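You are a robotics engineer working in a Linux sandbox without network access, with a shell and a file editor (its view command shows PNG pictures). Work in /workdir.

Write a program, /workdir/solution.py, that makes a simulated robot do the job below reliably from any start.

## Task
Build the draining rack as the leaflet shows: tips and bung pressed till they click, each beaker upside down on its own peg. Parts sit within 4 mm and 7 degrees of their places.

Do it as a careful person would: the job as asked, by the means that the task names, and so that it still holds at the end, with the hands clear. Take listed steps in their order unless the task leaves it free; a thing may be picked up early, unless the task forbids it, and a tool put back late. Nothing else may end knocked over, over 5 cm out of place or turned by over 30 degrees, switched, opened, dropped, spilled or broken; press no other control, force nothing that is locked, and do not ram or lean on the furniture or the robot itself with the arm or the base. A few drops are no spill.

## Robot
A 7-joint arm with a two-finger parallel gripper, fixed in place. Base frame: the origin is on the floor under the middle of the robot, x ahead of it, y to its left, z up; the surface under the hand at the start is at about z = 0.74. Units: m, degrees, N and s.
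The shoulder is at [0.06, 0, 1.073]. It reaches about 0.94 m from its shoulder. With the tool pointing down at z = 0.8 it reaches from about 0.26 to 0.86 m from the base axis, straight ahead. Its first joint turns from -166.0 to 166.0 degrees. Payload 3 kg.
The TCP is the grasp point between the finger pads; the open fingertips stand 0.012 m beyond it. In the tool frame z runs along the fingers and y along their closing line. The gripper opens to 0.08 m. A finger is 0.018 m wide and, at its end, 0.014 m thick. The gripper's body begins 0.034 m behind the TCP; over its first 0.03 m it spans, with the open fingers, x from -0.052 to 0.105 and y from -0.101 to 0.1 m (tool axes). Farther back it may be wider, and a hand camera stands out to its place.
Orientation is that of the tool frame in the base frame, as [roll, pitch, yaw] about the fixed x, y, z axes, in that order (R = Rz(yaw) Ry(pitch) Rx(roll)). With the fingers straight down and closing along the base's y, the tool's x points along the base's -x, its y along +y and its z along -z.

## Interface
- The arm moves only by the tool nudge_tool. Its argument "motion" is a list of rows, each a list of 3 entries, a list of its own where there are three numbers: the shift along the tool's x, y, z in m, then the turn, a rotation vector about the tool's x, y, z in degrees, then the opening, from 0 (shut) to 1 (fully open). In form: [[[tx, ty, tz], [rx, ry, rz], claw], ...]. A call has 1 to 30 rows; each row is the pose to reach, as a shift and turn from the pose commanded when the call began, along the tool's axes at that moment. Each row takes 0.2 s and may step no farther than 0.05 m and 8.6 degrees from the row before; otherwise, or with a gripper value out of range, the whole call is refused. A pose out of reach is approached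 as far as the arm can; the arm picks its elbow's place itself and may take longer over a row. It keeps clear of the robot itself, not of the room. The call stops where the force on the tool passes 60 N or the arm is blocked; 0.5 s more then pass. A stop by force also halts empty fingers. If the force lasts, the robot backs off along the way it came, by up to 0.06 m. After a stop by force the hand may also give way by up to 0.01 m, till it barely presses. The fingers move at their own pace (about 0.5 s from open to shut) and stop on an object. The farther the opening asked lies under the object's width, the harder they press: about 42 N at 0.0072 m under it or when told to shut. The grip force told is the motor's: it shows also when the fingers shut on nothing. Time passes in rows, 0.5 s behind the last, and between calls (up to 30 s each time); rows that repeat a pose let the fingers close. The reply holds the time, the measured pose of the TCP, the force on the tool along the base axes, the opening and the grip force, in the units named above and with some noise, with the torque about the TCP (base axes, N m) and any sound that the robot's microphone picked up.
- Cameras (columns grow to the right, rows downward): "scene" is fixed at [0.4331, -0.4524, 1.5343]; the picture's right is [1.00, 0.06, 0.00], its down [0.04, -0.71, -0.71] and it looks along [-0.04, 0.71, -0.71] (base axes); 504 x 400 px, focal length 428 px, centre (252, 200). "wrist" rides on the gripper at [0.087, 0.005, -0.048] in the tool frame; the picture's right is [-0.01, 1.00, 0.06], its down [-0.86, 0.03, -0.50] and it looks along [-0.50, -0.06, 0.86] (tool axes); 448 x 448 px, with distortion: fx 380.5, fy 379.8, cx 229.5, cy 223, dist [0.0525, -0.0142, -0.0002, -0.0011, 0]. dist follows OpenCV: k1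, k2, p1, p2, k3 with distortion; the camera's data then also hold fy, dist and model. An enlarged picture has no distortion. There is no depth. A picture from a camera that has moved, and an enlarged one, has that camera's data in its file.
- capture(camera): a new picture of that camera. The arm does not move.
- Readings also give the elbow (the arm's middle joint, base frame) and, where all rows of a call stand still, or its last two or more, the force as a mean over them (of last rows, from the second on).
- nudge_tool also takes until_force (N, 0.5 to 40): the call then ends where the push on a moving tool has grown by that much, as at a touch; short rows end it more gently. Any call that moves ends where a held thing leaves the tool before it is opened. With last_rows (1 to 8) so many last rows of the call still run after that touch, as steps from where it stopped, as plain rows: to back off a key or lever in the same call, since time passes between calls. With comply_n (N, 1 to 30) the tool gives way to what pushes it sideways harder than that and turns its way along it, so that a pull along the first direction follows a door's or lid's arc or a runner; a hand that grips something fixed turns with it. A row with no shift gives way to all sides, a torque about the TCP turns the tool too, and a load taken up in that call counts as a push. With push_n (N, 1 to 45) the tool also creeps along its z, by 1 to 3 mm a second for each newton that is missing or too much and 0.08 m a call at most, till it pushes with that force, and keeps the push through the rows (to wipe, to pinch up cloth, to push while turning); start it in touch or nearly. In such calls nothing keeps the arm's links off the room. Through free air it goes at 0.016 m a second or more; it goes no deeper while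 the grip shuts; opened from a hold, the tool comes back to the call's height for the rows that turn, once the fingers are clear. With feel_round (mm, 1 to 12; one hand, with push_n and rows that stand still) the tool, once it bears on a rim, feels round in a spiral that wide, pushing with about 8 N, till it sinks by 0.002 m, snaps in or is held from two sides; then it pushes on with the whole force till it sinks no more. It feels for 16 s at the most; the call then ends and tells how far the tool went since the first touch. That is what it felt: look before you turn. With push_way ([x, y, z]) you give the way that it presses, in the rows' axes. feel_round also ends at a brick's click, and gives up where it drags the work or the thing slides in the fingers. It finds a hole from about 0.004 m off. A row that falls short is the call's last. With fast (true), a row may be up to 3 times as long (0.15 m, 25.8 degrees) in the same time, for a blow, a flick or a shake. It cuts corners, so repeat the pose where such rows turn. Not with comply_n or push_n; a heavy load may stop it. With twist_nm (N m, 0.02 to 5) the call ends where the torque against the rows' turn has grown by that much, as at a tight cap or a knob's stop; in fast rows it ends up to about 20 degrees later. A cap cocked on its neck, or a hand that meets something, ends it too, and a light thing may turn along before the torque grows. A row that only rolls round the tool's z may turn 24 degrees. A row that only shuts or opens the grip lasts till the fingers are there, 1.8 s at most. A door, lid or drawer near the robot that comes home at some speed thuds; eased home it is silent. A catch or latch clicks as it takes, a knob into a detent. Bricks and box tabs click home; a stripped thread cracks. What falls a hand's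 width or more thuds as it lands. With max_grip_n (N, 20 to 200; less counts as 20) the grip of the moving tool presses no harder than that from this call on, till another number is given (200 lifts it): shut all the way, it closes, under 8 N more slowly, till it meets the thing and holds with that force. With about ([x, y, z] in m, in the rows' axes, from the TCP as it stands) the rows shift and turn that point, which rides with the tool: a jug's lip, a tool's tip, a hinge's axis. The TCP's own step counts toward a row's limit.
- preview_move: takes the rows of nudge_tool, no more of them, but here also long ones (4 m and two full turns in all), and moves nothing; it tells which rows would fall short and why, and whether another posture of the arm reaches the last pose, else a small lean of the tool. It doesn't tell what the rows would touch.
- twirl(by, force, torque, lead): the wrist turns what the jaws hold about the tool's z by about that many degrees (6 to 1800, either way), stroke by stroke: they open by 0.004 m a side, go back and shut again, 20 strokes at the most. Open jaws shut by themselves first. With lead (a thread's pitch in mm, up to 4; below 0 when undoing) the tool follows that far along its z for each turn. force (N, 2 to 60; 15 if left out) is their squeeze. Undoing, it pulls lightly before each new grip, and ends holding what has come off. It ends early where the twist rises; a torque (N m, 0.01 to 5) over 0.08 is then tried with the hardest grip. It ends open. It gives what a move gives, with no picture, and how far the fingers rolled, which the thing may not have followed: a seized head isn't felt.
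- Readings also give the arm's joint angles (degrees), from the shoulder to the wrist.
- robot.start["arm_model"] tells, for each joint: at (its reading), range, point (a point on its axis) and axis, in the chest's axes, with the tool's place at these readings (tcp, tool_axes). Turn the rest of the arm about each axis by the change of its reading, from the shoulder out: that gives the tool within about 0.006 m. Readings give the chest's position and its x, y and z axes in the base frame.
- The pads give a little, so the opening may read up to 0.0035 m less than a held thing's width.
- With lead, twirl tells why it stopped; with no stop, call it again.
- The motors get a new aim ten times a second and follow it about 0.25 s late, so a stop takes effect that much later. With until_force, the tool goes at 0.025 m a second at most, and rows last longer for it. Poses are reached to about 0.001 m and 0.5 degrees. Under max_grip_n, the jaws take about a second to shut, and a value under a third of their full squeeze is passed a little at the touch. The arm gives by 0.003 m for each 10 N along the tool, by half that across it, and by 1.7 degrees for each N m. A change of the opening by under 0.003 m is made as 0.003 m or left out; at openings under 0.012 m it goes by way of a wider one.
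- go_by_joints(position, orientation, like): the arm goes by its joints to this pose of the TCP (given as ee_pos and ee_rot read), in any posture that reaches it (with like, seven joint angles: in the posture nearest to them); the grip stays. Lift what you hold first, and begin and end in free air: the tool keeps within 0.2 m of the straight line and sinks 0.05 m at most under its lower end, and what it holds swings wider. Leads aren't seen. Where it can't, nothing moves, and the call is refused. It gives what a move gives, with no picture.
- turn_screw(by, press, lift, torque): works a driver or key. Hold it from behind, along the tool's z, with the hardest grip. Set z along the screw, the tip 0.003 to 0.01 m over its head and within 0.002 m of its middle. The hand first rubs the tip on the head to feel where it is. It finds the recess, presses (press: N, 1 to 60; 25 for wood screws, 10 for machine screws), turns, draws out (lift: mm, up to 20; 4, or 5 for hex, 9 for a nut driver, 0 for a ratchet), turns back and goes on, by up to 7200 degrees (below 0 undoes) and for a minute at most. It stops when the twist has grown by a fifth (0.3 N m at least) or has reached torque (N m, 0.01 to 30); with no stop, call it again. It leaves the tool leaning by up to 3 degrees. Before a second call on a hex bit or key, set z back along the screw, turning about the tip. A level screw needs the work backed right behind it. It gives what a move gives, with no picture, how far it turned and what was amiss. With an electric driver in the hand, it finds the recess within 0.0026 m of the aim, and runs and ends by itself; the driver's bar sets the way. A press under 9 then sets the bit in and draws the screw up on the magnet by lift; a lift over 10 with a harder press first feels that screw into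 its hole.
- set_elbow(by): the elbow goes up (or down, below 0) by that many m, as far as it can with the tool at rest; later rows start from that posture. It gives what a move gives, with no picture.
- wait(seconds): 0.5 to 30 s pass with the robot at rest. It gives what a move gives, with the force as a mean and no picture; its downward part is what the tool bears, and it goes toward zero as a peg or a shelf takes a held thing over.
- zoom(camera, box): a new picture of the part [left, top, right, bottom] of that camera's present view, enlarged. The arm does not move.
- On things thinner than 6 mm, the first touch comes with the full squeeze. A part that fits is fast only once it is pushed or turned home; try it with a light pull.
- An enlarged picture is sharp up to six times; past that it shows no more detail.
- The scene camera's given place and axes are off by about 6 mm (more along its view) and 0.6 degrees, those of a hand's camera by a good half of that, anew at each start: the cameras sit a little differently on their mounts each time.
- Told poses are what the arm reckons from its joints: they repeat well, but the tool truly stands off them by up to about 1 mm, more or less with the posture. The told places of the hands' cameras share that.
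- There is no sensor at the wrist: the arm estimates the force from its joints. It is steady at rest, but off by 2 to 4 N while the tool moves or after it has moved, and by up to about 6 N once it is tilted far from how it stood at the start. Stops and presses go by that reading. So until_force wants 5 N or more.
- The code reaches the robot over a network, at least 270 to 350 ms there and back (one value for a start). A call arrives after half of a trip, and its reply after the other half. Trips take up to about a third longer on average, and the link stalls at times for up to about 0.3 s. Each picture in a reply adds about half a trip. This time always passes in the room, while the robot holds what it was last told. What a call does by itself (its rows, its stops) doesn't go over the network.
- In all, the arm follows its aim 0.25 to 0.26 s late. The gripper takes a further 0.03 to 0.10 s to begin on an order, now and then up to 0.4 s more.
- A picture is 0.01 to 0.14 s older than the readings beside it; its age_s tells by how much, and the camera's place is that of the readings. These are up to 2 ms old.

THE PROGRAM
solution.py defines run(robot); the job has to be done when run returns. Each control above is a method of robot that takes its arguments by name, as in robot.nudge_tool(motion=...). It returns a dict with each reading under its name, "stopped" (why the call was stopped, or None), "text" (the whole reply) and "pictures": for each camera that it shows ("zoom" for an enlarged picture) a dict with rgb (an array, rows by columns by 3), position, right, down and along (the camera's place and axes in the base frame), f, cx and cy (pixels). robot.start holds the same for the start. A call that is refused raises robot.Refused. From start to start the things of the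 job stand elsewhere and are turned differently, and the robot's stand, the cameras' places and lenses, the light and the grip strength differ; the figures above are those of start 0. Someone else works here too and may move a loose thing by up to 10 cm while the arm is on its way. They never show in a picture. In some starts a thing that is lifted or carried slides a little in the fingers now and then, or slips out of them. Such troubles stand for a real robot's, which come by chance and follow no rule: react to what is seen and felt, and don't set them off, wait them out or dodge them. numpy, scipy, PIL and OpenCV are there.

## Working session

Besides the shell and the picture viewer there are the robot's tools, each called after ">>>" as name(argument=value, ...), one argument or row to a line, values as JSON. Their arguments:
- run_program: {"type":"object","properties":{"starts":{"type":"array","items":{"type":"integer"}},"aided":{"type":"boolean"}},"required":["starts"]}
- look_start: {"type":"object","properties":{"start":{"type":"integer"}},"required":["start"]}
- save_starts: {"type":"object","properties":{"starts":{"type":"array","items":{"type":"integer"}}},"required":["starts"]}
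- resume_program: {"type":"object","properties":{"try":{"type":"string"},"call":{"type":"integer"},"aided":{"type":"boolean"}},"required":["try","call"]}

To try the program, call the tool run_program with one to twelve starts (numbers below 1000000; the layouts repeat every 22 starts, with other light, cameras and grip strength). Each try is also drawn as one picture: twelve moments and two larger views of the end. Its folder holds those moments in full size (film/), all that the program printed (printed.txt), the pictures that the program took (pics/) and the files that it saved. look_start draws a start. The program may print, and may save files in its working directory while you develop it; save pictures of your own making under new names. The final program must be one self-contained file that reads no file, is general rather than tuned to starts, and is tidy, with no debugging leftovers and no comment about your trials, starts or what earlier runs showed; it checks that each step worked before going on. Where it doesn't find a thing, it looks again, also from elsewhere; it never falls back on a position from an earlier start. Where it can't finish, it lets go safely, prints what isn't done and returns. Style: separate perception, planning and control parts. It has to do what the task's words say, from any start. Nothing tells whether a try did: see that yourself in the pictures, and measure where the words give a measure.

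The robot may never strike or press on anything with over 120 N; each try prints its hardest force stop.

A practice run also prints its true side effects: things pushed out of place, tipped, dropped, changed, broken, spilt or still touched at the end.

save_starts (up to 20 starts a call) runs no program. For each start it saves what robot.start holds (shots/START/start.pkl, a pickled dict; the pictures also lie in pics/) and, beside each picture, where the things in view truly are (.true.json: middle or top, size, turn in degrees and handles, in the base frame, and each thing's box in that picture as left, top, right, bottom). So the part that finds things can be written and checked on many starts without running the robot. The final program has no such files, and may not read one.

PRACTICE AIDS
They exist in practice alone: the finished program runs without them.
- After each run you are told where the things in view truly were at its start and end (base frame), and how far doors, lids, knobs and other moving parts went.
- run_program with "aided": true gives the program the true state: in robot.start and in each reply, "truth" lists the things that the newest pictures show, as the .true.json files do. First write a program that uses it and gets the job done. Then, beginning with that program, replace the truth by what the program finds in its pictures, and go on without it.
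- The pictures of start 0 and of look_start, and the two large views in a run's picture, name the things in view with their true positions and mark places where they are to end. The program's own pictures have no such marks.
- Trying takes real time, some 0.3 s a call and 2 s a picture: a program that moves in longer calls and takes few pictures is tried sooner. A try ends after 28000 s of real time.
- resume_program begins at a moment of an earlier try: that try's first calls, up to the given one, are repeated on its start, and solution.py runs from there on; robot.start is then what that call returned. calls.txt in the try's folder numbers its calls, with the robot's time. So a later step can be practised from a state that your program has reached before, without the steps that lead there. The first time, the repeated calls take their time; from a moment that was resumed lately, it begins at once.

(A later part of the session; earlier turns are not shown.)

```bash
cd /workdir && cat src/60_control.py src/70_job.py
```

```text
# ======================================================================================
# Control
# ======================================================================================

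ROW_TIME, MOST_ROWS = 0.2, 30
LIGHT_PRESS, FIRM_PRESS, HARD_PRESS = 14, 28, 54


class Setback(Exception):
    """A step did not go as planned."""


class Arm:
    """Moves the tool to poses in the base frame, and keeps track of the pose last commanded."""

    def __init__(self, robot, camera):
        self.robot, self.camera, self.reading = robot, camera, robot.start
        self.kinematics = Kinematics(robot.start)
        self.aim, self.opening = self.pose, self.width

    @property
    def pose(self):
        return tool_pose(self.reading)

    @property
    def width(self):
        return self.reading["grip_width"]

    @property
    def clicked(self):
        return any(sound in self.reading.get("heard", "") for sound in ("snap", "click"))

    def look(self):
        return View(self.robot.capture(camera="wrist")["pictures"]["wrist"], self.camera, self.width)

    def send(self, poses, **options):
        """Runs one row for each pose; tells whether the tool got through them without a stop."""
        for first in range(0, len(poses), MOST_ROWS):
            chunk = poses[first:first + MOST_ROWS]
            steps = [inverse(self.aim) @ pose for pose in chunk]
            claw = float(np.clip(self.opening / FULL_OPENING, 0, 1))
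            rows = [[step[:3, 3].tolist(), turn_vector(step[:3, :3]).tolist(), claw] for step in steps]
            self.reading = self.robot.nudge_tool(motion=rows, **options)
            distance, angle = difference(self.pose, chunk[-1])
            on_course = not self.reading["stopped"] and distance < 1.5 * MM and angle < 0.7
            self.aim = chunk[-1] if on_course else self.pose
            if self.reading["stopped"]:
                return False
        return True

    def follow(self, path, speed=0.22, **options):
        """Goes along the poses, gently at both ends."""
        path = [self.aim, *path]
        spans = [max(distance / speed, angle / 40, 1e-9) for distance, angle in map(difference, path, path[1:])]
        total, ramp = sum(spans), min(0.4, sum(spans))
        times = np.linspace(0, total + ramp, int(np.ceil((total + ramp) / ROW_TIME)) + 1)[1:]
        done = sum(sign * np.maximum(times - begin, 0) ** 2 for sign, begin in ((1, 0), (-1, ramp), (-1, total)))
        places = np.interp(done / (2 * ramp), np.r_[0, np.cumsum(spans)], np.arange(len(path))) * (1 - 1e-9)
        return self.send([between(path[int(place)], path[int(place) + 1], place % 1) for place in places], **options)

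    def move(self, *path, **options):
        if not self.follow(path, **options):
            raise Setback(f"the arm was stopped: {self.reading['stopped']}")

    def swing(self, path):
        """Goes by the joints to the end of a path through free air, which also sets the elbow upright."""
        goal, joints = path[-1], self.kinematics.solve(path[-1], 0.0)
        angles = Rotation.from_matrix(goal[:3, :3]).as_euler("xyz", degrees=True)
        try:
            self.reading = self.robot.go_by_joints(position=goal[:3, 3].tolist(), orientation=angles.tolist(),
                                                   like=joints.tolist())
        except self.robot.Refused:
            self.move(*path)
        self.aim = self.pose if self.reading["stopped"] else goal
        if self.reading["stopped"]:
            raise Setback(f"the arm was stopped: {self.reading['stopped']}")

    def grip(self, opening, **options):
        self.opening = opening
        self.send([self.aim] * 2, **options)

    def feel_for_hole(self):
        """Rubs the held part on the rim under it till it sinks."""
        way = self.aim[:3, :3].T @ -Z
        self.send([self.aim] * 3, push_n=10, push_way=way.tolist(), feel_round=3)
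        self.aim = self.pose

    def press(self, force, travel, home=np.inf, at_home=FIRM_PRESS):
        """Bears straight down till the force or the travel is reached; tells whether something clicked.

        After a click, or once the tool has sunk as far as home, it presses no harder than at_home.
        """
        rest, clicked = self.pose, self.clicked
        for _ in range(14):
            felt, moved = np.array(self.reading["force"]), (self.pose - rest)[:3, 3]
            missing = (min(force, at_home) if clicked or -moved[2] > home else force) - felt[2]
            if missing < 4 or -moved[2] > travel:
                break
            relief = (0.1 * MM * felt - moved) * (1, 1, 0)
            goal = shifted(self.aim, relief - Z * min(0.35 * missing, 6 if felt[2] < 20 else 4) * MM)
            through = self.send([between(self.aim, goal, share) for share in (1 / 3, 2 / 3, 1)])
            clicked |= self.clicked
            if not through:
                break
            self.aim = goal
        self.follow([frame(self.pose[:3, 3], self.aim[:3, :3])], speed=0.05)
        return clicked or self.clicked
# ======================================================================================
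# The job
# ======================================================================================

ROUGH_LEVEL = 0.74
ATTEMPTS, MOST_REFITS = 7, 6


class Job:
    def __init__(self, robot):
        self.camera = Camera(robot.start)
        self.arm = Arm(robot, self.camera)
        self.kinematics = self.arm.kinematics
        self.scene = self.planner = self.held = self.plan = self.grip_view = None
        self.lost = []

    # Moving

    def travel(self, goal):
        """Goes to the goal over everything in the way."""
        body = body_points(max(self.arm.opening, self.arm.width), self.held)
        by_joints = not self.held and abs(self.arm.reading["joint angles"][2]) > 10 and self.planner.is_free(goal)
        legs = self.planner.route(self.arm.aim, goal, body, 55 if by_joints else 20)
        if legs is None:
            raise Setback("there is no free way for the arm")
        if by_joints and legs:
            if difference(self.arm.aim, legs[0][0])[0] > MM:
                self.arm.move(legs[0][0])
            for leg in legs:
                self.arm.swing(leg)
            if difference(self.arm.aim, goal)[0] > MM:
                self.arm.move(goal)
        else:
            self.arm.move(*itertools.chain(*legs), goal)

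    # Looking

    def sweep(self, bearings, radius, distance, tilt):
        """Yields views from high above, along an arc round the shoulder."""
        for bearing in bearings:
            target = (self.kinematics.shoulder + radius * toward(bearing)) * (1, 1, 0) + Z * ROUGH_LEVEL
            joints = self.kinematics.solve(looking_at(self.camera, target, bearing, tilt, distance))
            if joints is not None:
                self.arm.swing(self.kinematics.path(self.arm.reading["joint angles"], joints))
                yield self.arm.look()

    def overlook(self, bearing):
        return [*self.sweep(bearing + np.arange(-60, 61, 20), 0.48, 0.44, 10),
                *self.sweep(bearing + np.arange(48, -49, -16), 0.76, 0.48, 25)]

    def look_round(self, place, sides=(-75, 0, 75), nearest=0.36):
        """Views of a place from several sides."""
        views, bearing = [], heading(place - self.scene.shoulder)
        target = np.r_[place[:2], self.scene.level + 0.03]
        for yaw in sides:
            poses = (looking_at(self.camera, target, bearing + share * yaw, tilt, distance) for share, distance, tilt
                     in itertools.product((1, 0.6), np.arange(nearest, 0.55, 0.05), (26, 18, 34)))
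            pose = next((pose for pose in poses if self.planner.is_free(pose, self.held)), None)
            if pose is not None:
                self.travel(pose)
                views.append(self.arm.look())
        return views

    def look_from_side(self, part, unlike):
        side = self.planner.viewpoint(part, unlike)
        if side is None:
            return []
        self.travel(side)
        return [self.arm.look()]

    def survey(self):
        """Finds the rack, calibrates the camera on it, and finds the leaflet and all parts."""
        self.arm.opening = FULL_OPENING
        self.arm.move(shifted(self.arm.aim, Z * max(ROUGH_LEVEL + 0.38 - self.arm.aim[2, 3], 0)))
        search = itertools.chain(self.sweep((25, 50, 0, -25, 75), 0.54, 0.48, 12),
                                 self.sweep(range(100, -81, -20), 0.45, 0.45, 5),
                                 self.sweep(range(-75, 101, 15), 0.68, 0.48, 20))
        sighting = next(filter(None, (spot_rack(view, ROUGH_LEVEL) for view in search)), None)
        if not sighting:
            raise Setback("the rack's base is nowhere to be seen")
        bearing = heading(sighting[0][:3, 3] - self.kinematics.shoulder)
        views = []
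        for offset in 0, 8, -8:
            views += self.overlook(bearing + offset)
            self.camera.learn_cast(views)
            if self.take_bearings(views, []):
                break
        else:
            raise Setback("the rack's base or the leaflet can't be made out")
        close = []
        for yaw, tilt, distance in (-85, 35, 0.3), (0, 42, 0.32), (0, 0, 0.28), (85, 35, 0.3), (170, 25, 0.3):
            pose = looking_at(self.camera, self.scene.rack.middle, bearing + yaw, tilt, distance)
            if self.planner.is_free(pose):
                self.travel(pose)
                close.append(self.arm.look())
        self.take_bearings(views, close)
        for anyhow in False, True:
            self.search(views + close, anyhow)
        self.scene.remember(views)

    def take_bearings(self, views, close):
        """Sets up the scene if the views show the rack and the leaflet; tells whether they do."""
        found = calibrate(self.camera, views + close, ROUGH_LEVEL)
        if found:
            scene = Scene(*found, self.kinematics.shoulder)
            scene.find_leaflet(views)
            if scene.leaflet:
                self.scene, self.planner = scene, Planner(self.kinematics, self.camera, scene)
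        return self.scene is not None

    def search(self, views, anyhow):
        """Finds the missing parts all over the table; a find counts once it has been seen from other sides, too."""
        scene, checked = self.scene, []
        known, spots = scene.loose, scene.spots(scene.rack.middle, 0.75 if anyhow else 0.65)
        for _ in range(4):
            scene.loose = list(known)
            scene.find_parts(views, spots, anyhow)
            places = hubs([part.middle for part in scene.loose[len(known):]], checked, 0.18)
            if not places:
                break
            views = views + [view for place in places for view in self.look_round(place, (-75, 75))]
            checked += places

    def search_everywhere(self):
        scene = self.scene
        bearing = heading(scene.rack.middle - scene.shoulder)
        self.travel(looking_at(self.camera, scene.rack.middle, bearing, 10, 0.48))
        self.arm.grip(FULL_OPENING)
        views = self.overlook(bearing)
        scene.find_rack(views)
        scene.drop_absent(views)
        self.search(views, anyhow=True)

    def search_near(self, place):
        """Looks round a place for whatever parts are missing."""
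        scene, views = self.scene, self.look_round(place, (-120, -40, 40, 120), 0.3)
        scene.track_rack(views)
        reach = max([0.15] + [gap(part.middle, place) + 0.05 for part in scene.drop_absent(views)])
        scene.find_parts(views, scene.spots(place, reach), anyhow=True)

    def lose(self, part):
        """Has a loose part looked for anew."""
        self.scene.loose.remove(part)
        self.lost.append(part)

    def find_lost(self):
        """Looks for what has gone astray: near where it was last, and then everywhere."""
        places, self.lost = hubs([part.middle for part in self.lost], [], 0.05), []
        for place in places:
            if self.scene.missing():
                self.search_near(place)
        if places and self.scene.missing():
            self.search_everywhere()

    def views_of_rack(self):
        return [view.without(self.held) if self.held else view for view in self.look_round(self.scene.rack.middle)]

    def find_rack(self):
        if not self.scene.find_rack(self.views_of_rack()):
            raise Setback("the rack's base can't be made out")

    def check_still_there(self, part, views):
        there = self.scene.update(part, views)
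        absent = self.scene.drop_absent(views[-1:])
        if not there and part in self.scene.loose:
            self.scene.loose.remove(part)
            absent.append(part)
        self.scene.phantoms += [part] * (not there)
        if absent:
            self.lost += absent
            raise Setback(f"the {absent[0].kind.name} is no longer where it was")

    def inspect(self, part):
        views = [self.arm.look(), *self.look_from_side(part, self.arm.aim)]
        if gap(part.middle, self.scene.rack.middle) < 0.18:
            self.scene.track_rack(views)
        self.check_still_there(part, views)

    # Handling

    def take(self, plan):
        """Has a close look at the part, grips it and lifts it."""
        arm, part = self.arm, plan.part

        def above():
            tool = part.pose @ plan.grip
            return shifted(tool, Z * (part.corners[:, 2].max() + 0.045 - tool[2, 3]))

        views = self.look_from_side(part, above())
        if part.fallen:
            views += self.look_from_side(part, arm.aim)
        arm.opening = plan.width + PLAY
        self.travel(above())
        views.append(arm.look())
        self.check_still_there(part, views)
        plan = self.planner.transfer(part, plan.goal, like=arm.aim)
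        if not plan:
            raise Setback(f"there is no room to grip the {part.kind.name}")
        arm.opening, tool = plan.width + PLAY, part.pose @ plan.grip
        if difference(arm.aim, above())[1] > 3 or difference(arm.aim, above())[0] > 5 * MM:
            self.travel(above())
        arm.move(above(), shifted(above(), -Z * 0.025), speed=0.08)
        if not arm.follow([tool], speed=0.025, until_force=8):
            self.scene.add_bumps(apply(arm.pose, finger_points(arm.opening, FINGERTIP)))
            self.lose(part)
            raise Setback(f"the fingers met something on their way to the {part.kind.name}")
        self.grip_view = arm.look()
        self.check_still_there(part, views + [self.grip_view])
        self.grasp(plan)
        arm.move(shifted(arm.aim, Z * 0.03), speed=0.06)
        self.check_hold()

    def grasp(self, plan):
        """Shuts the fingers, and sees by their opening that they have the part and nothing else."""
        arm, part = self.arm, plan.part
        arm.grip(0, max_grip_n=part.kind.squeeze)
        if not -4.5 * MM < arm.width - plan.width < (2.5 if part.fallen else 1.2) * MM:
            self.lose(part)
            if arm.width > plan.width:
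                self.scene.add_bumps(apply(arm.pose, finger_points(arm.width, FINGERTIP)))
            if arm.width < 1 * MM and part.fallen:
                self.scene.phantoms.append(part)
            arm.grip(max(arm.width, plan.width) + PLAY)
            raise Setback(f"the fingers didn't get hold of the {part.kind.name}")
        held = inverse(arm.pose) @ part.pose
        held = turned(held, np.degrees(np.cross(held[:3, :3] @ plan.grip[:3, 1], Y)), 0 * Z)
        self.scene.loose.remove(part)
        self.held, self.plan = replace(part, pose=shifted(held, -Y * (held @ plan.grip)[1, 3])), plan

    def holds(self):
        return self.arm.width > max(self.plan.width - 5.5 * MM, 0.4 * MM)

    def require_hold(self):
        if not self.holds():
            raise Setback(f"the {self.held.kind.name} has slipped out of the fingers")

    def check_hold(self):
        """Sees how the part sits in the hand now, and returns the view past it."""
        view = self.arm.look()
        self.require_hold()
        self.held = track_held(self.held, view, self.plan.part, self.grip_view)
        return view.without(self.held)

    def bring_over_seat(self, number):
        """Holds the part just over its seat, by sight; returns the tool's pose for when it is home."""
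        arm, scene, kind = self.arm, self.scene, self.held.kind
        clearance = Z * (kind.depth * kind.mm + 0.015)
        spin, slant, just_found, lean = None, None, False, np.zeros(3)
        for _ in range(6):
            if slant is None or angle_between(slant, self.held.pose[:3, 2]) > 3:
                end = self.planner.reorient(self.held, scene.seat(kind, number), self.plan.width)
                if end is None:
                    raise Setback(f"the {kind.name} can't be fitted as it sits in the hand")
                spin, slant = inverse(scene.seat(kind, number)) @ end, self.held.pose[:3, 2]
            self.travel(shifted(scene.seat(kind, number, lean) @ spin @ inverse(self.held.pose), clearance))
            view = self.check_hold()
            if not (scene.track_rack([view]) or just_found):
                self.find_rack()
                slant, just_found = None, True
                continue
            if kind.name == "tip":
                lean = scene.peg_lean(number, view)
            home = scene.seat(kind, number, lean) @ spin @ inverse(self.held.pose)
            distance, angle = difference(shifted(home, clearance), arm.aim)
            if distance < 4 * MM and angle < 3:
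                return home
        raise Setback(f"the {kind.name} can't be lined up with its seat")

    def press_home(self, short):
        """Presses the held part down what it is short of its seat; tells whether it clicked.

        The bung must not slip between the pads once it is down, as the fingers are just over the rack then.
        """
        arm, kind = self.arm, self.held.kind
        force = LIGHT_PRESS if not kind.pressed else FIRM_PRESS if self.plan.part.fallen else HARD_PRESS
        if kind.name == "bung":
            return arm.press(force, short + MM, short - 1.5 * MM, min(0.7 * arm.reading["finger_force"], FIRM_PRESS))
        return arm.press(force, short + 4 * MM, np.inf if kind.clicks else short - 0.5 * MM)

    def insert(self, number):
        """Lowers the held part into its seat and presses it home; tells whether it clicked."""
        arm, kind = self.arm, self.held.kind
        depth = kind.depth * kind.mm
        for _ in range(4):
            home = self.bring_over_seat(number)
            rim = home[2, 3] + depth - 2.5 * MM
            arm.move(shifted(home, Z * (depth + 11 * MM)), speed=0.06)
            if arm.follow([shifted(home, -Z * 7 * MM)], speed=0.025, until_force=7):
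                self.require_hold()
                self.scene.review(self.views_of_rack())
                raise Setback(f"the {kind.name} met nothing where its seat should be")
            note('touch', dpose(home, arm.pose))  # DEV
            if self.holds() and arm.pose[2, 3] > rim and not kind.clicks:
                arm.feel_for_hole()
                note('felt', dpose(home, arm.pose))  # DEV
            short, clicked = arm.pose[2, 3] - home[2, 3], arm.clicked
            if self.holds() and (kind.clicks or arm.pose[2, 3] < rim) and (kind.pressed or short > 2 * MM):
                clicked = self.press_home(short)
                note('pressed', dpose(home, arm.pose), clicked)  # DEV
            if clicked or arm.pose[2, 3] < rim:
                return clicked
            arm.move(shifted(arm.pose, Z * 0.015), speed=0.04)
            self.check_hold()
        raise Setback(f"the {kind.name} doesn't go into its seat")

    def press_from_above(self, part):
        """Presses on a part in its seat with the shut fingers; tells whether it clicked."""
        arm, tool = self.arm, self.planner.fingertips_on(part, self.arm.aim)
        if tool is None:
            raise Setback(f"the top of the {part.kind.name} is out of reach")
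        arm.grip(0)
        self.travel(shifted(tool, Z * 0.015))
        arm.follow([shifted(tool, -Z * 0.016)], speed=0.025, until_force=7)
        clicked = arm.press(HARD_PRESS, part.kind.depth * part.kind.mm)
        part.pose = shifted(part.pose, Z * (arm.pose - tool)[2, 3])
        arm.move(shifted(arm.aim, Z * 0.04), speed=0.08)
        arm.grip(0.03)
        return clicked

    def let_go(self):
        """Opens the fingers and lifts the hand clear; returns the part where it was left.

        A part may cling to a pad, so the fingers go on opening farther than it can follow in its seat.
        """
        arm, part = self.arm, self.held.moved(self.arm.pose)
        arm.grip(self.plan.width + PLAY)
        if not self.plan.part.fallen:
            arm.grip(self.planner.widest(arm.pose, arm.opening))
        self.held = None
        self.scene.loose.append(part)
        arm.move(shifted(arm.aim, Z * max(part.corners[:, 2].max() + 0.05 - arm.aim[2, 3], 0.03)), speed=0.08)
        return part

    def set_down(self, pose, anyhow=False):
        """Puts the held part on the table, or back in its holder, and sees how it has come to rest."""
        arm = self.arm
        for _ in range(3):
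            self.travel(shifted(pose @ inverse(self.held.pose), Z * 0.03))
            self.check_hold()
            tool = pose @ inverse(self.held.pose)
            if difference(shifted(tool, Z * 0.03), arm.aim)[0] < 2 * MM:
                break
        lowest = -5 * MM if self.plan.part.fallen else -20 * MM
        touched = not arm.follow([shifted(tool, Z * rise) for rise in (0.025, lowest)], speed=0.025, until_force=6)
        self.require_hold()
        if not (touched or self.plan.part.fallen):
            raise Setback(f"the {self.held.kind.name} didn't touch down")
        note('down', dpose(tool, arm.pose))  # DEV
        if (arm.pose - tool)[2, 3] > 7 * MM:
            if not anyhow:
                self.scene.add_bumps(self.held.moved(tool).middle * (1, 1, 0) + Z * (self.scene.level + 12 * MM))
                raise Setback(f"something is in the way where the {self.held.kind.name} was to stand")
            if not (self.held.kind.stands or self.plan.part.fallen):
                arm.feel_for_hole()
        part = self.let_go()
        if self.plan.part.fallen or part.tilt > 15:
            self.lose(part)
            self.find_lost()
        else:
            self.inspect(part)

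    def free_hand(self):
        """Lifts the hand off whatever it is at, and puts back what it still holds."""
        arm = self.arm
        if self.held and not self.holds():
            self.lost.append(self.held.moved(arm.pose))
            self.held = None
            arm.grip(self.plan.width + PLAY)
        arm.move(shifted(arm.aim, Z * 0.04), speed=0.06)
        if self.held:
            self.check_hold()
            self.set_down(self.planner.way_back(self.held, self.plan), anyhow=True)

    # The steps

    def choose(self, pairs):
        """Of parts with seat numbers the easiest, with the plan for it, which is None if there is no room."""
        best = (*pairs[0], None)
        for part, number in pairs:
            limit = best[2].cost - 0.3 if best[2] else np.inf
            if plan := self.planner.transfer(part, Seat(self.scene.seat(part.kind, number)), limit=limit):
                best = part, number, plan
        return best

    def next_move(self, kind, detours):
        """The next transfer for a kind of part, those astray first; with the seat's number unless it is a detour."""
        scene = self.scene
        if kind in scene.missing():
            self.search_everywhere()
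        if kind in scene.missing():
            raise Setback(f"a {kind.name} is nowhere to be seen")
        for astray in True, False:
            if pairs := [pair for pair in scene.pairs(kind) if scene.astray(pair[0]) == astray]:
                part, number, plan = self.choose(pairs)
                goal, cost = Seat(scene.seat(kind, number)), plan.cost if plan else np.inf
                if detour := detours and self.planner.detour(part, goal, cost):
                    return detour, None
                if plan:
                    return plan, number
        self.lose(part)
        raise Setback(f"there is no room to grip the {kind.name}")

    def fetch(self, kind):
        """Makes room, stands up what has fallen and takes the next part; returns the number of its seat."""
        for moves in itertools.count():
            plan, number = self.next_move(kind, detours=moves < 5)
            self.take(plan)
            if number is not None:
                return number
            self.set_down(self.plan.end)

    def fit_next(self, kind):
        """Fits one more part of a kind, and sees that it sits."""
        scene, clicked = self.scene, False
        part, number = scene.entered(kind)
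        if not part:
            number = self.fetch(kind)
            clicked = self.insert(number)
            part = self.let_go()
        self.inspect(part)
        if kind.pressed and scene.entered(kind)[0] is part and (kind.clicks > clicked or not scene.sits(part, number)):
            note('TOP PRESS', np.array(scene.misfit(part, number)) * (1000, 1000, 1), clicked)  # DEV
            clicked |= self.press_from_above(part)
            self.inspect(part)
        note('SEATED', kind.name, number, scene.sits(part, number), 'q %.2f' % part.quality, np.array(scene.misfit(part, number)) * (1000, 1000, 1), 'tilt %.1f' % part.tilt)  # DEV
        if not clicked and not (scene.sits(part, number) and (part.quality > GOOD_QUALITY or not kind.clicks)):
            self.lose(part)
            raise Setback(f"the {kind.name} doesn't sit right")
        scene.accept(part, number)

    def persist(self):
        """Fits the part that is next in the leaflet's order, recovering from setbacks."""
        for attempt in range(ATTEMPTS):
            kind = self.scene.next_kind()
            try:
                if attempt:
                    self.free_hand()
                self.find_lost()
                return self.fit_next(kind)
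            except Setback as setback:
                print(f"Setback at the {kind.name}: {setback}")
        raise Setback(f"the {kind.name} can't be fitted")

    def build(self):
        """Takes the leaflet's steps in their order, looks the rack over, and makes good what has come off."""
        self.survey()
        for _ in range(len(self.undone()) + MOST_REFITS):
            self.persist()
            if not self.undone():
                self.scene.review(self.views_of_rack())
            if not self.undone():
                break

    def withdraw(self):
        """Leaves the work with an empty hand; what can't be put back is let go where it touches down."""
        try:
            self.free_hand()
        except Setback:
            if self.held and self.holds():
                self.arm.follow([shifted(self.arm.aim, Z * (self.scene.level - self.arm.aim[2, 3]))],
                                speed=0.025, until_force=6)
                self.arm.grip(self.plan.width + PLAY)
        self.arm.follow([shifted(self.arm.aim, Z * max(ROUGH_LEVEL + 0.3 - self.arm.aim[2, 3], 0))], speed=0.08)

    def undone(self):
        if not self.scene:
            return [kind.name for kind in PARTS]
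        return [f"{kind.name} {number + 1} of {len(kind.seats)}"
                for kind in self.scene.kinds.values() for number in self.scene.open_seats(kind)]


def run(robot):
    job = Job(robot)
    try:
        job.build()
    except Exception as reason:
        isinstance(reason, Setback) or print(traceback.format_exc()[-900:])  # DEV
        print(f"Stopping: {reason}")
        job.withdraw()
    print("Not done: " + ", ".join(job.undone()) if job.undone() else "The rack is built.")
```

```bash
cd /workdir && cat src/40_scene.py; cat lib.py sub.py; cat src/90_dev.py
```

```text
# ======================================================================================
# Perception: what is where
# ======================================================================================

LEAST_QUALITY, GOOD_QUALITY, LEAST_SCORE = 0.3, 0.55, 0.24


def rest_poses(kind, fall=(0, 0)):
    """The poses of a part on a tray or the table, at all headings; an upright hoop leans in its holders."""
    lying = max(fall) % 180 > 0
    step = np.clip(0.35 / kind.shape.radius, 6, 20) if lying else 180 if kind.round else 9
    leans = (-6, 0, 6) if kind.name == "hoop" and not lying else (0,)
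    return [shifted(kind.shape.resting(turn(Z * yaw) @ turn(Y * lean + (*fall, 0))), Z * 2 * MM)
            for yaw in np.arange(0, 360 if lying else 180, step) for lean in leans]


def track_held(held, view, taken, first_view):
    """A held part, given in the tool frame, as the view shows it; it may have slid or swung between the pads.

    A slip counts for less if it would also have fitted the first view, which shows the part as it was taken.
    """
    tool, first_tool, tight = view.tool, first_view.tool, (0.5, 0.6, 0.3, 0.4, 0.5, 0.6)
    axes = frame(tool[:3, 3], tool_rotation(heading(tool[:3, 1]) - 90))

    def fitted(x, z, swing, spread):
        start = axes @ frame(MM * np.array([x, 0, z]), turn(Y * swing)) @ inverse(axes)
        return refined(held.moved(start @ tool), [view], (), spread, (4, 2.5, 2), axes).moved(inverse(tool))

    def at_first(slip):
        return refined(taken.moved(first_tool @ slip @ inverse(first_tool)), [first_view], (), tight, (2.5, 2)).quality

    def best(slips, spread):
        options = [(0, 0, 0, steady)]
        for part in (fitted(*slip, spread) for slip in slips):
            if part.quality > steady.quality:
                slip = part.pose @ inverse(steady.pose)
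                distance, angle = difference(np.eye(4), slip)
                doubt = max(at_first(slip) - usual + 0.05, 0) + 0.002 * (distance / MM + angle / 2)
                options.append((part.quality - doubt, distance, angle, part))
        return max(options, key=lambda option: option[0])

    steady, usual = fitted(0, 0, 0, tight), at_first(np.eye(4))
    sliding, distance, _, slid = best([(0, z, 0) for z in range(-4, 17, 4)], (0.4, 0.6, 3, 0.4, 0.7, 0.6))
    swinging, _, angle, swung = best(itertools.product((0, -5, 5), (0, 6), range(-20, 21, 10)), (2, 0.6, 3, 0.7, 5, 1))
    scores = [steady.quality if steady.sightings > 0.08 else 1,
              sliding - (0.025 if distance > 2.5 * MM else 0.1), swinging - (0.14 if angle > 5 else 0.25)]
    note('hand', held.kind.name, np.argmax(scores), 'w %.1f r %.2f' % (view.opening * 1000, usual), *['| %s q %.2f' % (dpose(held.pose, t.pose), t.quality) for t in (steady, slid, swung)])  # DEV
    return (steady, slid, swung)[np.argmax(scores)]


def ground_edges(plane, views, things):
    """Which points of a level grid show an edge that is not one of the things', and which are seen at all."""
    votes, seen = np.zeros((2, *plane.shape[:2]), np.float32)
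    for view in views:
        bare = np.uint8(view.clear)
        for thing in things:
            cv2.fillConvexPoly(bare, cv2.convexHull(np.int32(view.project(thing.corners).clip(-9999, 9999))), 0)
        bare = cv2.erode(bare, np.ones((7, 7)))
        edges = np.uint8(np.linalg.norm(np.float32(np.dstack(view.slopes)), axis=2) > 3.5 * 64)
        pixels = view.project(plane)
        votes += view.sample(cv2.morphologyEx(edges, cv2.MORPH_CLOSE, np.ones((3, 3))) & bare, pixels)
        seen += view.sample(bare, pixels)
    return np.float32(votes > 0.6 * seen), np.float32(seen > 0)


def long_lines(edges, seen):
    """The cells on long straight edges: the rims of the trays and the table's own edges."""
    lines = np.zeros(edges.shape, np.uint8)
    for angle in range(0, 180, 2):
        end = np.rint(32 * toward(angle)[:2]).astype(int)
        line = cv2.line(np.zeros((65, 65), np.uint8), 32 - end, 32 + end, 1)
        for_it, in_all = (cv2.filter2D(layer, -1, line / line.sum()) for layer in (edges, seen))
        lines |= cv2.dilate(np.uint8((for_it > 0.93 * in_all) & (in_all > 0.55)), line)
    inset = cv2.GaussianBlur(np.float32(lines), (0, 0), 2.0)
    return (inset > 0.3) & (inset > 0.93 * cv2.dilate(inset, np.ones((3, 3))))


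class Scene:
    """The rack, the leaflet, the rims of the trays and all parts, loose or fitted."""

    def __init__(self, rack, scale, shoulder):
        self.rack, self.level, self.shoulder = rack, rack.pose[2, 3], shoulder
        self.kinds = {kind.name: replace(kind, scale=scale) for kind in PARTS}
        self.leaflet, self.hues = None, []
        self.loose, self.fitted = [], {}
        self.first_views, self.first_parts, self.phantoms = [], [], []
        self.table = self.bumps = np.empty((0, 3))

    def things(self, without=()):
        return [thing for thing in (self.rack, self.leaflet, *self.loose, *self.fitted.values())
                if thing and thing not in without]

    def spots(self, centre, reach):
        spots = grid((*centre[:2], self.level), reach, 4 * MM).reshape(-1, 3)
        distances = gaps(spots, self.shoulder)
        return spots[(distances > 0.25) & (distances < 1.0) & (gaps(spots, centre) < reach)]

    def elbow_room(self, spots, without=()):
        """How far each spot is from the nearest bump or thing."""
        taken = np.vstack([self.bumps, *(apply(thing.pose, thing.shape.cloud[::20]) for thing in self.things(without))])
        return cKDTree(taken[:, :2]).query(spots[:, :2])[0]

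    def stools(self, kind):
        """Raised places on which to stand a part up; the bung is too low for a slanting hand near the table."""
        beakers = [other for other in self.loose if other.kind.name == "beaker" and other.tilt < 4]
        return [beaker.top for beaker in beakers] if kind.name == "bung" else []

    def add_bumps(self, points):
        self.bumps = np.vstack([self.bumps, points])

    def missing(self):
        """The kinds of which not all parts are known."""
        return [kind for kind in self.kinds.values()
                if sum(thing.kind is kind for thing in self.things()) < len(kind.seats)]

    def open_seats(self, kind):
        return [number for number in range(len(kind.seats)) if (kind.name, number) not in self.fitted]

    def next_kind(self):
        return next(kind for kind in self.kinds.values() if self.open_seats(kind))

    def seat(self, kind, number, lean=(0, 0, 0)):
        """The pose that a part has to get; a peg, and what is on it, may lean."""
        seat = self.rack.pose @ frame(np.array(kind.seats[number]) * kind.mm)
        return turned(seat, lean, self.pivot(number)) if kind.wobbles else seat

    def to_come(self, kind):
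        """The parts that are yet to be fitted before those of this kind, each in its seat."""
        earlier = itertools.takewhile(lambda other: other is not kind, self.kinds.values())
        return [Thing(other.shape, self.seat(other, number), other)
                for other in earlier for number in self.open_seats(other)]

    def pivot(self, number):
        return apply(self.rack.pose, np.array([*PEG_SOCKETS[number], PEG_PIVOT]) * self.kinds["peg"].mm)

    def lean(self, part, number):
        """How a peg leans, as a rotation vector, by a sighting of it, of its tip or of its beaker."""
        axis = part.pose[:3, 2] if part.kind.name == "beaker" else unit(part.top - self.pivot(number))
        lean = np.degrees(np.cross(Z, axis))
        return unit(lean) * min(np.linalg.norm(lean), PEG_PLAY)

    def misfit(self, part, number):
        """How far a part is beside and above its seat, and by how many degrees it is tilted or turned."""
        error = inverse(self.seat(part.kind, number, self.lean(part, number))) @ part.pose
        x, y, z = apply(error, part.shape.middle) - part.shape.middle
        twist = 0 if part.kind.round else wrapped(heading(error[:3, 0]), 180)
        return np.hypot(x, y), z, np.hypot(angle_between(error[:3, 2], Z), twist)

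    def sits(self, part, number):
        beside, above, angle = self.misfit(part, number)
        return np.hypot(beside, above) < 3.5 * MM and angle < 6 and (above < 2 * MM or not part.kind.pressed)

    def pairs(self, kind):
        """The loose parts of a kind that may go next, each with the number of an open seat."""
        seats = self.open_seats(kind)
        parts = sorted((part for part in self.loose if part.kind is kind),
                       key=lambda part: gap(part.middle, self.rack.middle))
        if kind.name == "beaker":
            errors = [[wrapped(part.hue - self.hues[number]) ** 2 for part in parts] for number in seats]
            pairs = [(parts[column], seats[row]) for row, column in zip(*linear_sum_assignment(errors))]
        else:
            pairs = list(itertools.product(parts, seats))
        return [(part, number) for part, number in pairs if number == seats[0] or self.astray(part)]

    def astray(self, part):
        """Whether a loose part has fallen over or is on the rack."""
        foot = apply(inverse(self.rack.pose), [(*part.middle[:2], self.level + 8 * MM)])
        return part.fallen or bool(self.rack.shape.encloses(foot)[0])

    def entered(self, kind):
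        """A loose part that sits in its seat or only wants pressing home, with the seat's number; or two Nones."""
        reach = kind.depth * kind.mm + 2 * MM * kind.clicks
        for part, number in self.pairs(kind) if kind not in self.missing() else ():
            beside, above, angle = self.misfit(part, number)
            on_its_way = kind.pressed and beside < 3.5 * MM and angle < 8 and abs(above) < reach
            if on_its_way or self.sits(part, number):
                return part, number
        return None, None

    def accept(self, part, number):
        """Counts a part as fitted."""
        if part.kind.pressed:
            part.pose = self.seat(part.kind, number)
        self.loose.remove(part)
        self.fitted[part.kind.name, number] = part

    def review(self, views):
        """Counts the fitted parts as loose again that don't seem to sit; a part vouches for those under it."""
        self.find_rack(views)
        uppermost = {part.kind.seats[key[1]][:2]: key for key, part in self.fitted.items()}
        for name, number in uppermost.values():
            part = self.fitted[name, number]
            fresh = self.refit(part, views)
            note('review', name, number, 'q %.2f s %.2f' % (fresh.quality, fresh.sightings), np.array(self.misfit(fresh, number)) * (1000, 1000, 1))  # DEV
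            if fresh.sightings > 1 and not (self.confirms(fresh, views, part) and self.sits(fresh, number)):
                self.loose.append(self.fitted.pop((name, number)))

    def confirms(self, thing, views, replaced=None):
        """Whether a fitted thing met enough edges, and has the colour that it should have."""
        others = self.things([thing, replaced])
        return thing.quality > LEAST_QUALITY and (not thing.kind or tinted_share(thing, views, others) > 0.4)

    def refit(self, part, views):
        """The best fit of a part near its pose; tall parts are also tried leaning, and poor fits shifted."""
        def fitted(pose):
            return refined(replace(part, pose=pose), views, self.things([part]), (3, 3, 2, 3, 3, 4))
        sides = [toward(angle) for angle in range(0, 360, 60)]
        first = fitted(part.pose)
        fits = [first] + [fitted(turned(part.pose, 7 * side)) for side in sides if part.shape.high[2] > 0.05]
        best = max(fits, key=lambda thing: thing.quality + 0.02 * (thing is first))
        fits = [best] + [fitted(shifted(part.pose, 8 * MM * side)) for side in sides if best.quality < GOOD_QUALITY]
        return max(fits, key=lambda thing: thing.quality + 0.1 * (thing is best))

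    def update(self, part, views):
        """Fits a part to the views again; tells whether it is still there."""
        fresh = self.refit(part, views)
        if fresh.sightings > 0.2 and self.confirms(fresh, views, part):
            part.pose, part.quality = fresh.pose, fresh.quality
            return True
        return False

    def drop_absent(self, views):
        """Forgets the loose parts whose places are in plain view and empty; returns them."""
        fits = [(part, refined(part, views, self.things(), (2, 2, 1, 1, 1, 2), (4, 1.5))) for part in self.loose]
        absent = [part for part, fresh in fits if fresh.sightings > 0.6 and not self.confirms(fresh, views, part)]
        self.loose = [part for part in self.loose if part not in absent]
        return absent

    def peg_lean(self, number, view):
        peg = refined(self.fitted["peg", number], [view], self.things(), (0.3, 0.3, 0.2, 1.5, 1.5, 0.01),
                      (5, 2.5, 1.5), frame(self.pivot(number)))
        note('peg', self.lean(peg, number), 'q %.2f' % peg.quality)  # DEV
        return self.lean(peg, number)

    def track_rack(self, views, guesses=()):
        """Follows the rack, which slides easily, with all that is on it; tells whether it was made out."""
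        others = self.things([self.rack])
        last = shifted(self.rack.pose, Z * (self.level - self.rack.pose[2, 3]))
        starts = [(last, (3, 1.5, 1))] + [(pose, (12, 7, 4, 2, 1)) for pose in (last, *guesses)]
        fits = [refined(replace(self.rack, pose=pose), views, others, (3, 3, 0.5, 0.01, 0.01, 1), reaches)
                for pose, reaches in starts]
        best = max(fits, key=lambda thing: thing.quality)
        note('rack', dpose(self.rack.pose, best.pose), 'q %.2f s %.2f' % (best.quality, best.sightings))  # DEV
        if best.quality < 0.42 or best.sightings < 0.06:
            return False
        motion = best.pose @ inverse(self.rack.pose)
        for thing in (self.rack, *self.fitted.values()):
            thing.pose = motion @ thing.pose
        return True

    def find_rack(self, views):
        """Finds the rack again after it has been moved."""
        if self.track_rack(views):
            return True
        rests = [frame(rotation=turn(Z * yaw) @ self.rack.pose[:3, :3]) for yaw in range(-40, 41, 2)]
        plain = Shape(RACK[:-5], self.kinds["peg"].scale, 2.5)
        return self.track_rack(views, candidates(plain, None, views, self.spots(self.rack.middle, 0.16), rests, 8))

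    def find_leaflet(self, views):
        """Finds the leaflet by its plan of the finished rack, and reads the beakers' colours off it."""
        facing = heading(self.shoulder - self.rack.middle)
        rests = [frame(Z * LEAFLET_FOOT, turn(Z * (facing + 90 + yaw)) @ turn(X * LEAFLET_SLOPE))
                 for yaw in range(-72, 73, 8)]
        panel, sheet = Shape(PANEL), Shape(LEAFLET, spacing=3)
        found = [refined(Thing(panel, pose), views, spread=(4, 4, 1, 0.3, 0.3, 5))
                 for pose in candidates(panel, None, views, self.spots(self.rack.middle, 0.6), rests, 16)]
        found = [thing for thing in found if thing.quality > 0.65 and thing.sightings > 1.2]
< truncated lines 268-287 >
...           poses += [shifted(rest, foot) for fall in [(0, 0), *kind.falls] for rest in rest_poses(kind, fall)[::2]]
        fits = [part] + [self.refit(replace(part, pose=pose), views) for pose in poses]
        best = max(fits, key=lambda thing: thing.evidence * (1 + 0.025 * thing.pose[2, 2]))
        if kind.name == "tip":
            at_foot, at_top = (shows_hole(best, height, views, self.things()) for height in (0, kind.shape.high[2]))
            return self.refit(best.flipped(), views) if at_top > at_foot else best
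        return best

    def has_no_room(self, part):
        """Whether a part would be inside the rack's plate or another thing; unlike ones may nest on the rack."""
        skin = apply(inverse(self.rack.pose) @ part.pose, part.shape.skin)
        in_plate = self.rack.shape.encloses(skin) & (skin[:, 2] < (PLATE_TOP - 3) * part.kind.mm)
        unlike = [other for other in self.fitted.values()
                  if other.kind.tint != part.kind.tint and {other.kind.name, part.kind.name} != {"pot", "beaker"}]
        return in_plate.mean() > 0.15 or any(map(part.overlaps, self.things([self.rack, *unlike])))

    def least_score(self, part):
        """The score that a find needs; more where one like it has proved false."""
        return LEAST_SCORE + 0.12 * sum(part.kind is other.kind and part.overlaps(other) for other in self.phantoms)

    def is_background(self, part):
        """Whether the same edges showed while the part was still elsewhere."""
        at_first = [other for other in self.first_parts if other.kind is part.kind]
        if len(at_first) < len(part.kind.seats) or any(map(part.overlaps, at_first)):
            return False
        before = refined(part, self.first_views, [self.rack, *self.first_parts], (2, 2, 1, 1, 1, 2), (3, 1.2))
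        return before.sightings > 1 and before.quality > 0.7 * part.quality

    def guesses(self, kind, views, spots, anyhow):
        """Poses at which a part may be: upright on the spots, or anyhow, also fallen over or on the rack."""
        poses, falls = [], [(0, 0)]
        if anyhow:
            on_rack = spots[self.rack.shape.encloses(apply(inverse(self.rack.pose), spots + Z * 8 * MM))]
            spots = np.vstack([spots, on_rack + Z * 15 * MM, on_rack + Z * 25 * MM])
            perches = [self.seat(kind, number) for number in self.open_seats(kind)] + [*map(frame, self.stools(kind))]
            poses = [self.refit(Thing(kind.shape, pose, kind), views).pose for pose in perches]
            falls += kind.falls
        for fall in falls:
            poses += candidates(kind.shape, kind.tint, views, spots, rest_poses(kind, fall), 2 * len(kind.seats) + 6)
        return poses

    def find_parts(self, views, spots, anyhow):
        """Adds the missing parts that the views show on the spots."""
        if not (views and len(spots)):
            return
        for view in views:
            view.explain(self.things())
        found = [refined(Thing(kind.shape, pose, kind), views, self.things(),
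                         (4, 4, 4, 8, 8, 8) if anyhow else (4, 4, 2, 4, 4, 5), (6, 4, 2.5, 1.2))
                 for kind in self.missing() for pose in self.guesses(kind, views, spots, anyhow)]
        scores = {part: self.score(part, views) for part in found}
        self.found = list(scores.items())  # DEV
        for guess in sorted(found, key=scores.get, reverse=True):
            if scores[guess] < 0.17 or guess.kind not in self.missing() or self.has_no_room(guess):
                continue
            part = self.right_way_round(self.refit(guess, views), views)
            if self.score(part, views) > self.least_score(part) and not self.is_background(part):
                note('found', part.kind.name, part.middle * 1000, 'score %.2f>%.2f tilt %.0f' % (scores[guess], self.score(part, views), part.tilt))  # DEV
                part.hue = mean_hue(part, views, self.things())
                self.loose.append(part)

    def remember(self, views):
        """Keeps how things stood at first, and maps the table between them."""
        self.first_views, self.first_parts = views, [replace(part) for part in self.loose]
        plane = grid(self.rack.pose[:3, 3] + Z * 7 * MM, 0.74, 2 * MM)
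        edges, seen = ground_edges(plane, views, self.things())
        self.bumps, self.table = self.find_bumps(plane, edges, seen), self.find_flat_spots(plane, edges, seen)

    def find_bumps(self, plane, edges, seen):
        """Points on the rims of the trays and on the holders of the hoops and pegs."""
        legs = {"hoop": (-28, 28), "peg": (0,)}
        feet = [apply(part.pose, Y * y * part.kind.mm) for part in self.loose for y in legs.get(part.kind.name, ())]
        holders = [grid((x, y, self.level + 16 * MM), 6 * MM, 4 * MM).reshape(-1, 3) for x, y, _ in feet]
        rims = plane[long_lines(edges, seen)] + Z * 5.4 * MM
        for part in self.loose:
            rims = rims[~part.shape.encloses(apply(inverse(part.pose), rims), 0.5 * MM)]
        return np.vstack([rims, *holders])

    def find_flat_spots(self, plane, edges, seen):
        """Spots that are surely on the table: among the things, or in line with them where it looks plain."""
        spots = plane[::5, ::5].reshape(-1, 3) - Z * 7 * MM
        plain = (cv2.blur(edges, (71, 71)) < 0.01) & (cv2.blur(seen, (71, 71)) > 0.9)
        corners = np.vstack([thing.corners[:, :2] for thing in self.things()])
        middles = np.array([part.middle[:2] for part in (self.rack, *self.loose)])
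        row = np.linalg.svd(middles - middles.mean(axis=0))[2][0]
        beyond = [middles.mean(axis=0) + 0.9 * side * row for side in (1, -1)]
        among, beside = (Delaunay(np.vstack([corners, *more])).find_simplex(spots[:, :2]) >= 0 for more in ([], beyond))
        return spots[(among | (beside & plain[::5, ::5].ravel())) & (gaps(spots, self.shoulder) > 0.3)]
import glob,pickle,time,sys,json,os
os.environ.setdefault('OPENBLAS_NUM_THREADS','1')
for _f in sorted(glob.glob('/workdir/src/[1-8]*.py')): exec(compile(open(_f).read(),_f,'exec'))
from mont import mont
def note(*a): print('   ',*a)
np.set_printoptions(precision=2,suppress=True,linewidth=170)
def draw(view,things,k=2,others=()):
    im=cv2.resize(view.rgb,None,fx=k,fy=k,interpolation=cv2.INTER_CUBIC)
    for t in things:
        _,px,_,_=outline(t.shape,view,inverse(view.pose)@t.pose,[o for o in others if o is not t])
        for u,v in (px+.5)*k-.5: cv2.circle(im,(int(round(u)),int(round(v))),1 if k>1.5 else 0,(255,0,0),-1)
    return im
from PIL import Image
class Run:
    def __init__(s,d):
        s.d=d if os.path.isdir(d) else '/workdir/runs/'+d
        D=pickle.load(open(s.d+'/dev.pkl','rb')); s.calls=D['calls']; s.states=D['states']; s.start=D['start']; s.D=D
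        s.camera=Camera(s.start)
        if s.states:
            st=s.states[0]; s.camera.error=st['error']; s.camera.cast=st['cast']; s.camera.told=st['told']
        files=sorted((f for f in glob.glob(s.d+'/pics/*.png') if not os.path.basename(f).startswith('000')),key=lambda f:int(os.path.basename(f).split('_')[0]))
        s.shots=[i+1 for i,c in enumerate(s.calls) if c[0] in('capture','zoom')]
        if len(files)!=len(s.shots): print('pics',len(files),'shots',len(s.shots))
        s.files=dict(zip(s.shots,files)); s.kin=Kinematics(s.start)
    def reading(s,n):
        while n>0 and 'ee_pos' not in s.calls[n-1][2]: n-=1
        return s.calls[n-1][2] if n else s.start
    def view(s,n):
        j=json.load(open(s.files[n][:-3]+'json')); j['rgb']=np.array(Image.open(s.files[n]).convert('RGB'))
        if 'f' not in j: j['f']=j['fx']
        v=View(j,s.camera,s.reading(n)['grip_width']); v.n=n; return v
    def scene(s,n,views=False):
        st=([t for t in s.states if t['n']<=n] or s.states[:1])[-1]
        sc=Scene(Thing(Shape(RACK,st['scale'],2.5),st['rack']),st['scale'],s.kin.shoulder)
        sc.leaflet=Thing(Shape(LEAFLET,spacing=3),st['leaflet']); sc.table=st.get('table'); sc.hues=st['hues']
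        mk=lambda l:[Thing(sc.kinds[k].shape,p,sc.kinds[k],hue=h) for k,p,h in l]
        sc.first_parts=mk(st.get('first',s.states[0]['loose'])); sc.bumps=st.get('bumps')
        if views: sc.first_views=[s.view(m) for m in st['first_views']]
        sc.loose=[Thing(sc.kinds[k].shape,p,sc.kinds[k],hue=h) for k,p,h in st['loose']]
        sc.fitted={k:Thing(sc.kinds[k[0]].shape,p,sc.kinds[k[0]],hue=h) for k,(p,h) in st['fitted'].items()}
        return sc
def save(path,ims,cols):
    h=max(i.shape[0] for i in ims); w=max(i.shape[1] for i in ims); rows=-(-len(ims)//cols)
    M=np.zeros((rows*h,cols*w,3),np.uint8)
    for k,i in enumerate(ims): M[k//cols*h:k//cols*h+i.shape[0],k%cols*w:k%cols*w+i.shape[1]]=i
    Image.fromarray(M).save(path)
def label(im,t):
    im=np.ascontiguousarray(im); cv2.putText(im,str(t),(4,16),0,0.55,(255,255,0),2); return im
def dpose(a, b):
    return '%s %s' % ((b - a)[:3, 3] * 1000, turn_vector(b[:3, :3] @ a[:3, :3].T))
_runs={}
def case(n):
    d,i,j,k,call,tilt=pickle.load(open('/workdir/cases.pkl','rb'))[n]
    if d not in _runs: _runs.clear(); _runs[d]=Run(d)
    r=_runs[d]; keep=r.states; r.states=keep[:i+1]; sc=r.scene(call); r.states=keep
    for key in [key for key,t in sc.fitted.items() if t.pose[0,3]<-1]: del sc.fitted[key]
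    return r,sc,sc.loose[j],Planner(r.kin,r.camera,sc),call
def plan_view(sc,part=None,tools=(),k=420,extra=()):
    im=np.full((int(1.25*k),int(1.75*k),3),255,np.uint8)
    P=lambda p:np.int32(np.c_[(1.0-np.asarray(p).reshape(-1,3)[:,1])*k,(1.1-np.asarray(p).reshape(-1,3)[:,0])*k])
    for q in P(sc.table): cv2.circle(im,tuple(map(int,q)),2,(215,240,215),-1)
    for rr in (.4,.6,.8): cv2.circle(im,tuple(map(int,P(sc.shoulder)[0])),int(rr*k),(200,200,200),1)
    for q in P(sc.bumps): cv2.circle(im,tuple(map(int,q)),0,(150,100,0),-1)
    for t in [*sc.things(),*extra]: cv2.polylines(im,[cv2.convexHull(P(t.corners))],True,(255,0,0) if t is part or t in extra else (0,0,0),2 if t is part else 1)
    for t in tools:
        for q in P(apply(t,HAND)): cv2.circle(im,tuple(map(int,q)),0,(0,0,255),-1)
    return im
def sub(p,a,b):
    p='/workdir/src/'+p if not p.startswith('/') else p
    import glob; p=glob.glob(p+'*')[0]
    s=open(p).read(); assert s.count(a)==1,(p,s.count(a),a); open(p,'w').write(s.replace(a,b))
def between(p,a,z,b):
    import glob; p=glob.glob('/workdir/src/'+p+'*')[0]
    s=open(p).read(); assert s.count(a)==1,(p,s.count(a),a); i=s.index(a); j=s.index(z,i+1) if z else len(s); open(p,'w').write(s[:i]+b+s[j:])
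# ---- development only ----
import pickle, time, traceback
np.set_printoptions(precision=1, suppress=True, linewidth=200)
_LOG = open('dev.txt', 'w'); _CALLS = []; _T0 = time.time(); _print = print
def note(*a):
    _print('%3d' % len(_CALLS), *a, file=_LOG, flush=True)
def print(*a):
    note('PRINT', *a); _print(*a)
def dpose(a, b):
    return '%s %s' % ((b - a)[:3, 3] * 1000, turn_vector(b[:3, :3] @ a[:3, :3].T))
class _Spy:
    def __init__(s, r): s.r = r; s.start = r.start; s.Refused = r.Refused
    def __getattr__(s, name):
        def call(**k):
            try: rep = getattr(s.r, name)(**k)
            except s.Refused as e:
                note('REFUSED', name, e); raise
            rec = {a: b for a, b in rep.items() if a != 'pictures'}
            _CALLS.append((name, k, rec))
            if 'ee_pos' in rep:
                std = ('time_s', 'ee_', 'force:', 'wrist_t', 'grip_w', 'finger_f', 'joint a', 'elbow', 'chest', 'joints allow', 'mean force', 'stops so far')
                extra = [l.split('; the commanded')[0].replace('the force on the tool changed by as much as was asked', 'TOUCH') for l in rep['text'].split('\n') if not l.startswith(std)]
                note('  >', name[:5], len(k.get('motion', '')), {a: b for a, b in k.items() if a not in ('motion', 'position', 'orientation', 'like', 'push_way')} or '',
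                     't%.0f' % rep['time_s'], np.array(rep['ee_pos']) * 1000, 'F', np.array(rep['force']), 'w%.1f' % (rep['grip_width'] * 1000), 'g%.0f' % rep['finger_force'], 'j3 %.0f' % rep['joint angles'][2], *extra)
            return rep
        return call
def _wrap(cls, name, fn):
    old = getattr(cls, name)
    def new(self, *a, **k):
        return fn(old, self, *a, **k)
    setattr(cls, name, new)
def _upd(old, self, part, views, *a, **k):
    p = part.pose; r = old(self, part, views, *a, **k)
    note('update', part.kind.name, r, len(views), dpose(p, part.pose), 'q %.2f z %.1f tilt %.1f' % (part.quality, (part.corners[:, 2].min() - self.level) * 1000, angle_between(part.pose[:3, 2], Z)))
    return r
_wrap(Scene, 'update', _upd)
def _conf(old, self, thing, views, *a, **k):
    r = old(self, thing, views, *a, **k)
    if not r: note('unconfirmed', thing.kind and thing.kind.name, thing.middle * 1000, 'q %.2f s %.2f' % (thing.quality, thing.sightings))
    return r
_wrap(Scene, 'confirms', _conf)
def _fp(old, self, *a, **k):
    r = old(self, *a, **k)
    note('missing', [k.name for k in self.missing()], 'level %.1f' % (self.level * 1000), 'scale %.3f' % self.kinds['peg'].scale, np.array(self.hues))
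    return r
_wrap(Scene, 'find_parts', _fp)
def _state(job):
    sc = job.scene
    return dict(n=len(_CALLS), error=job.camera.error, cast=job.camera.cast, told=job.camera.told, scale=sc.kinds['peg'].scale, rack=sc.rack.pose, leaflet=sc.leaflet.pose, table=sc.table, hues=sc.hues,
                loose=[(p.kind.name, p.pose, p.hue) for p in sc.loose], fitted={k: (p.pose, p.hue) for k, p in sc.fitted.items()}, bumps=sc.bumps, first=[(p.kind.name, p.pose, p.hue) for p in sc.first_parts], first_views=[v.n for v in sc.first_views])
_STATES = []; _HELD = []; _th = track_held
def track_held(held, *a):
    _HELD.append((len(_CALLS), held.kind.name, held.pose)); return _th(held, *a)
def _take(old, self, plan, *a, **k):
    _STATES.append(_state(self))
    note('TAKE', plan.part.kind.name, plan.part.middle * 1000, type(plan.goal).__name__, 'tilt %.0f>%.0f' % (plan.part.tilt, angle_between(plan.end[:3, 2], Z)), 'cost %.1f pitch %.0f w %.0f' % (plan.cost, angle_between(plan.grip[:3, 2], -Z), plan.width * 1000), 'real %.0f' % (time.time() - _T0))
    return old(self, plan, *a, **k)
_wrap(Job, 'take', _take)
def _look(old, self):
    v = old(self); v.n = len(_CALLS); return v
_wrap(Arm, 'look', _look)
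def _mark(name):
    def f(old, self, *a, **k):
        _STATES.append(_state(self)); name == 'next_move' or note(name.upper(), *[x * 1000 for x in a if isinstance(x, np.ndarray) and x.size == 3])
        return old(self, *a, **k)
    _wrap(Job, name, f)
for _n in 'search_near', 'search_everywhere', 'next_move': _mark(_n)
_run = run
def run(robot):
    try: _run(_Spy(robot))
    except Exception:
        print(traceback.format_exc()[-900:])
    pickle.dump(dict(calls=_CALLS, states=_STATES, held=_HELD, start={k: v for k, v in robot.start.items()}), open('dev.pkl', 'wb'))
    _print('real %.0f s, cpu %.0f s, %d calls' % (time.time() - _T0, time.process_time(), len(_CALLS)))
```

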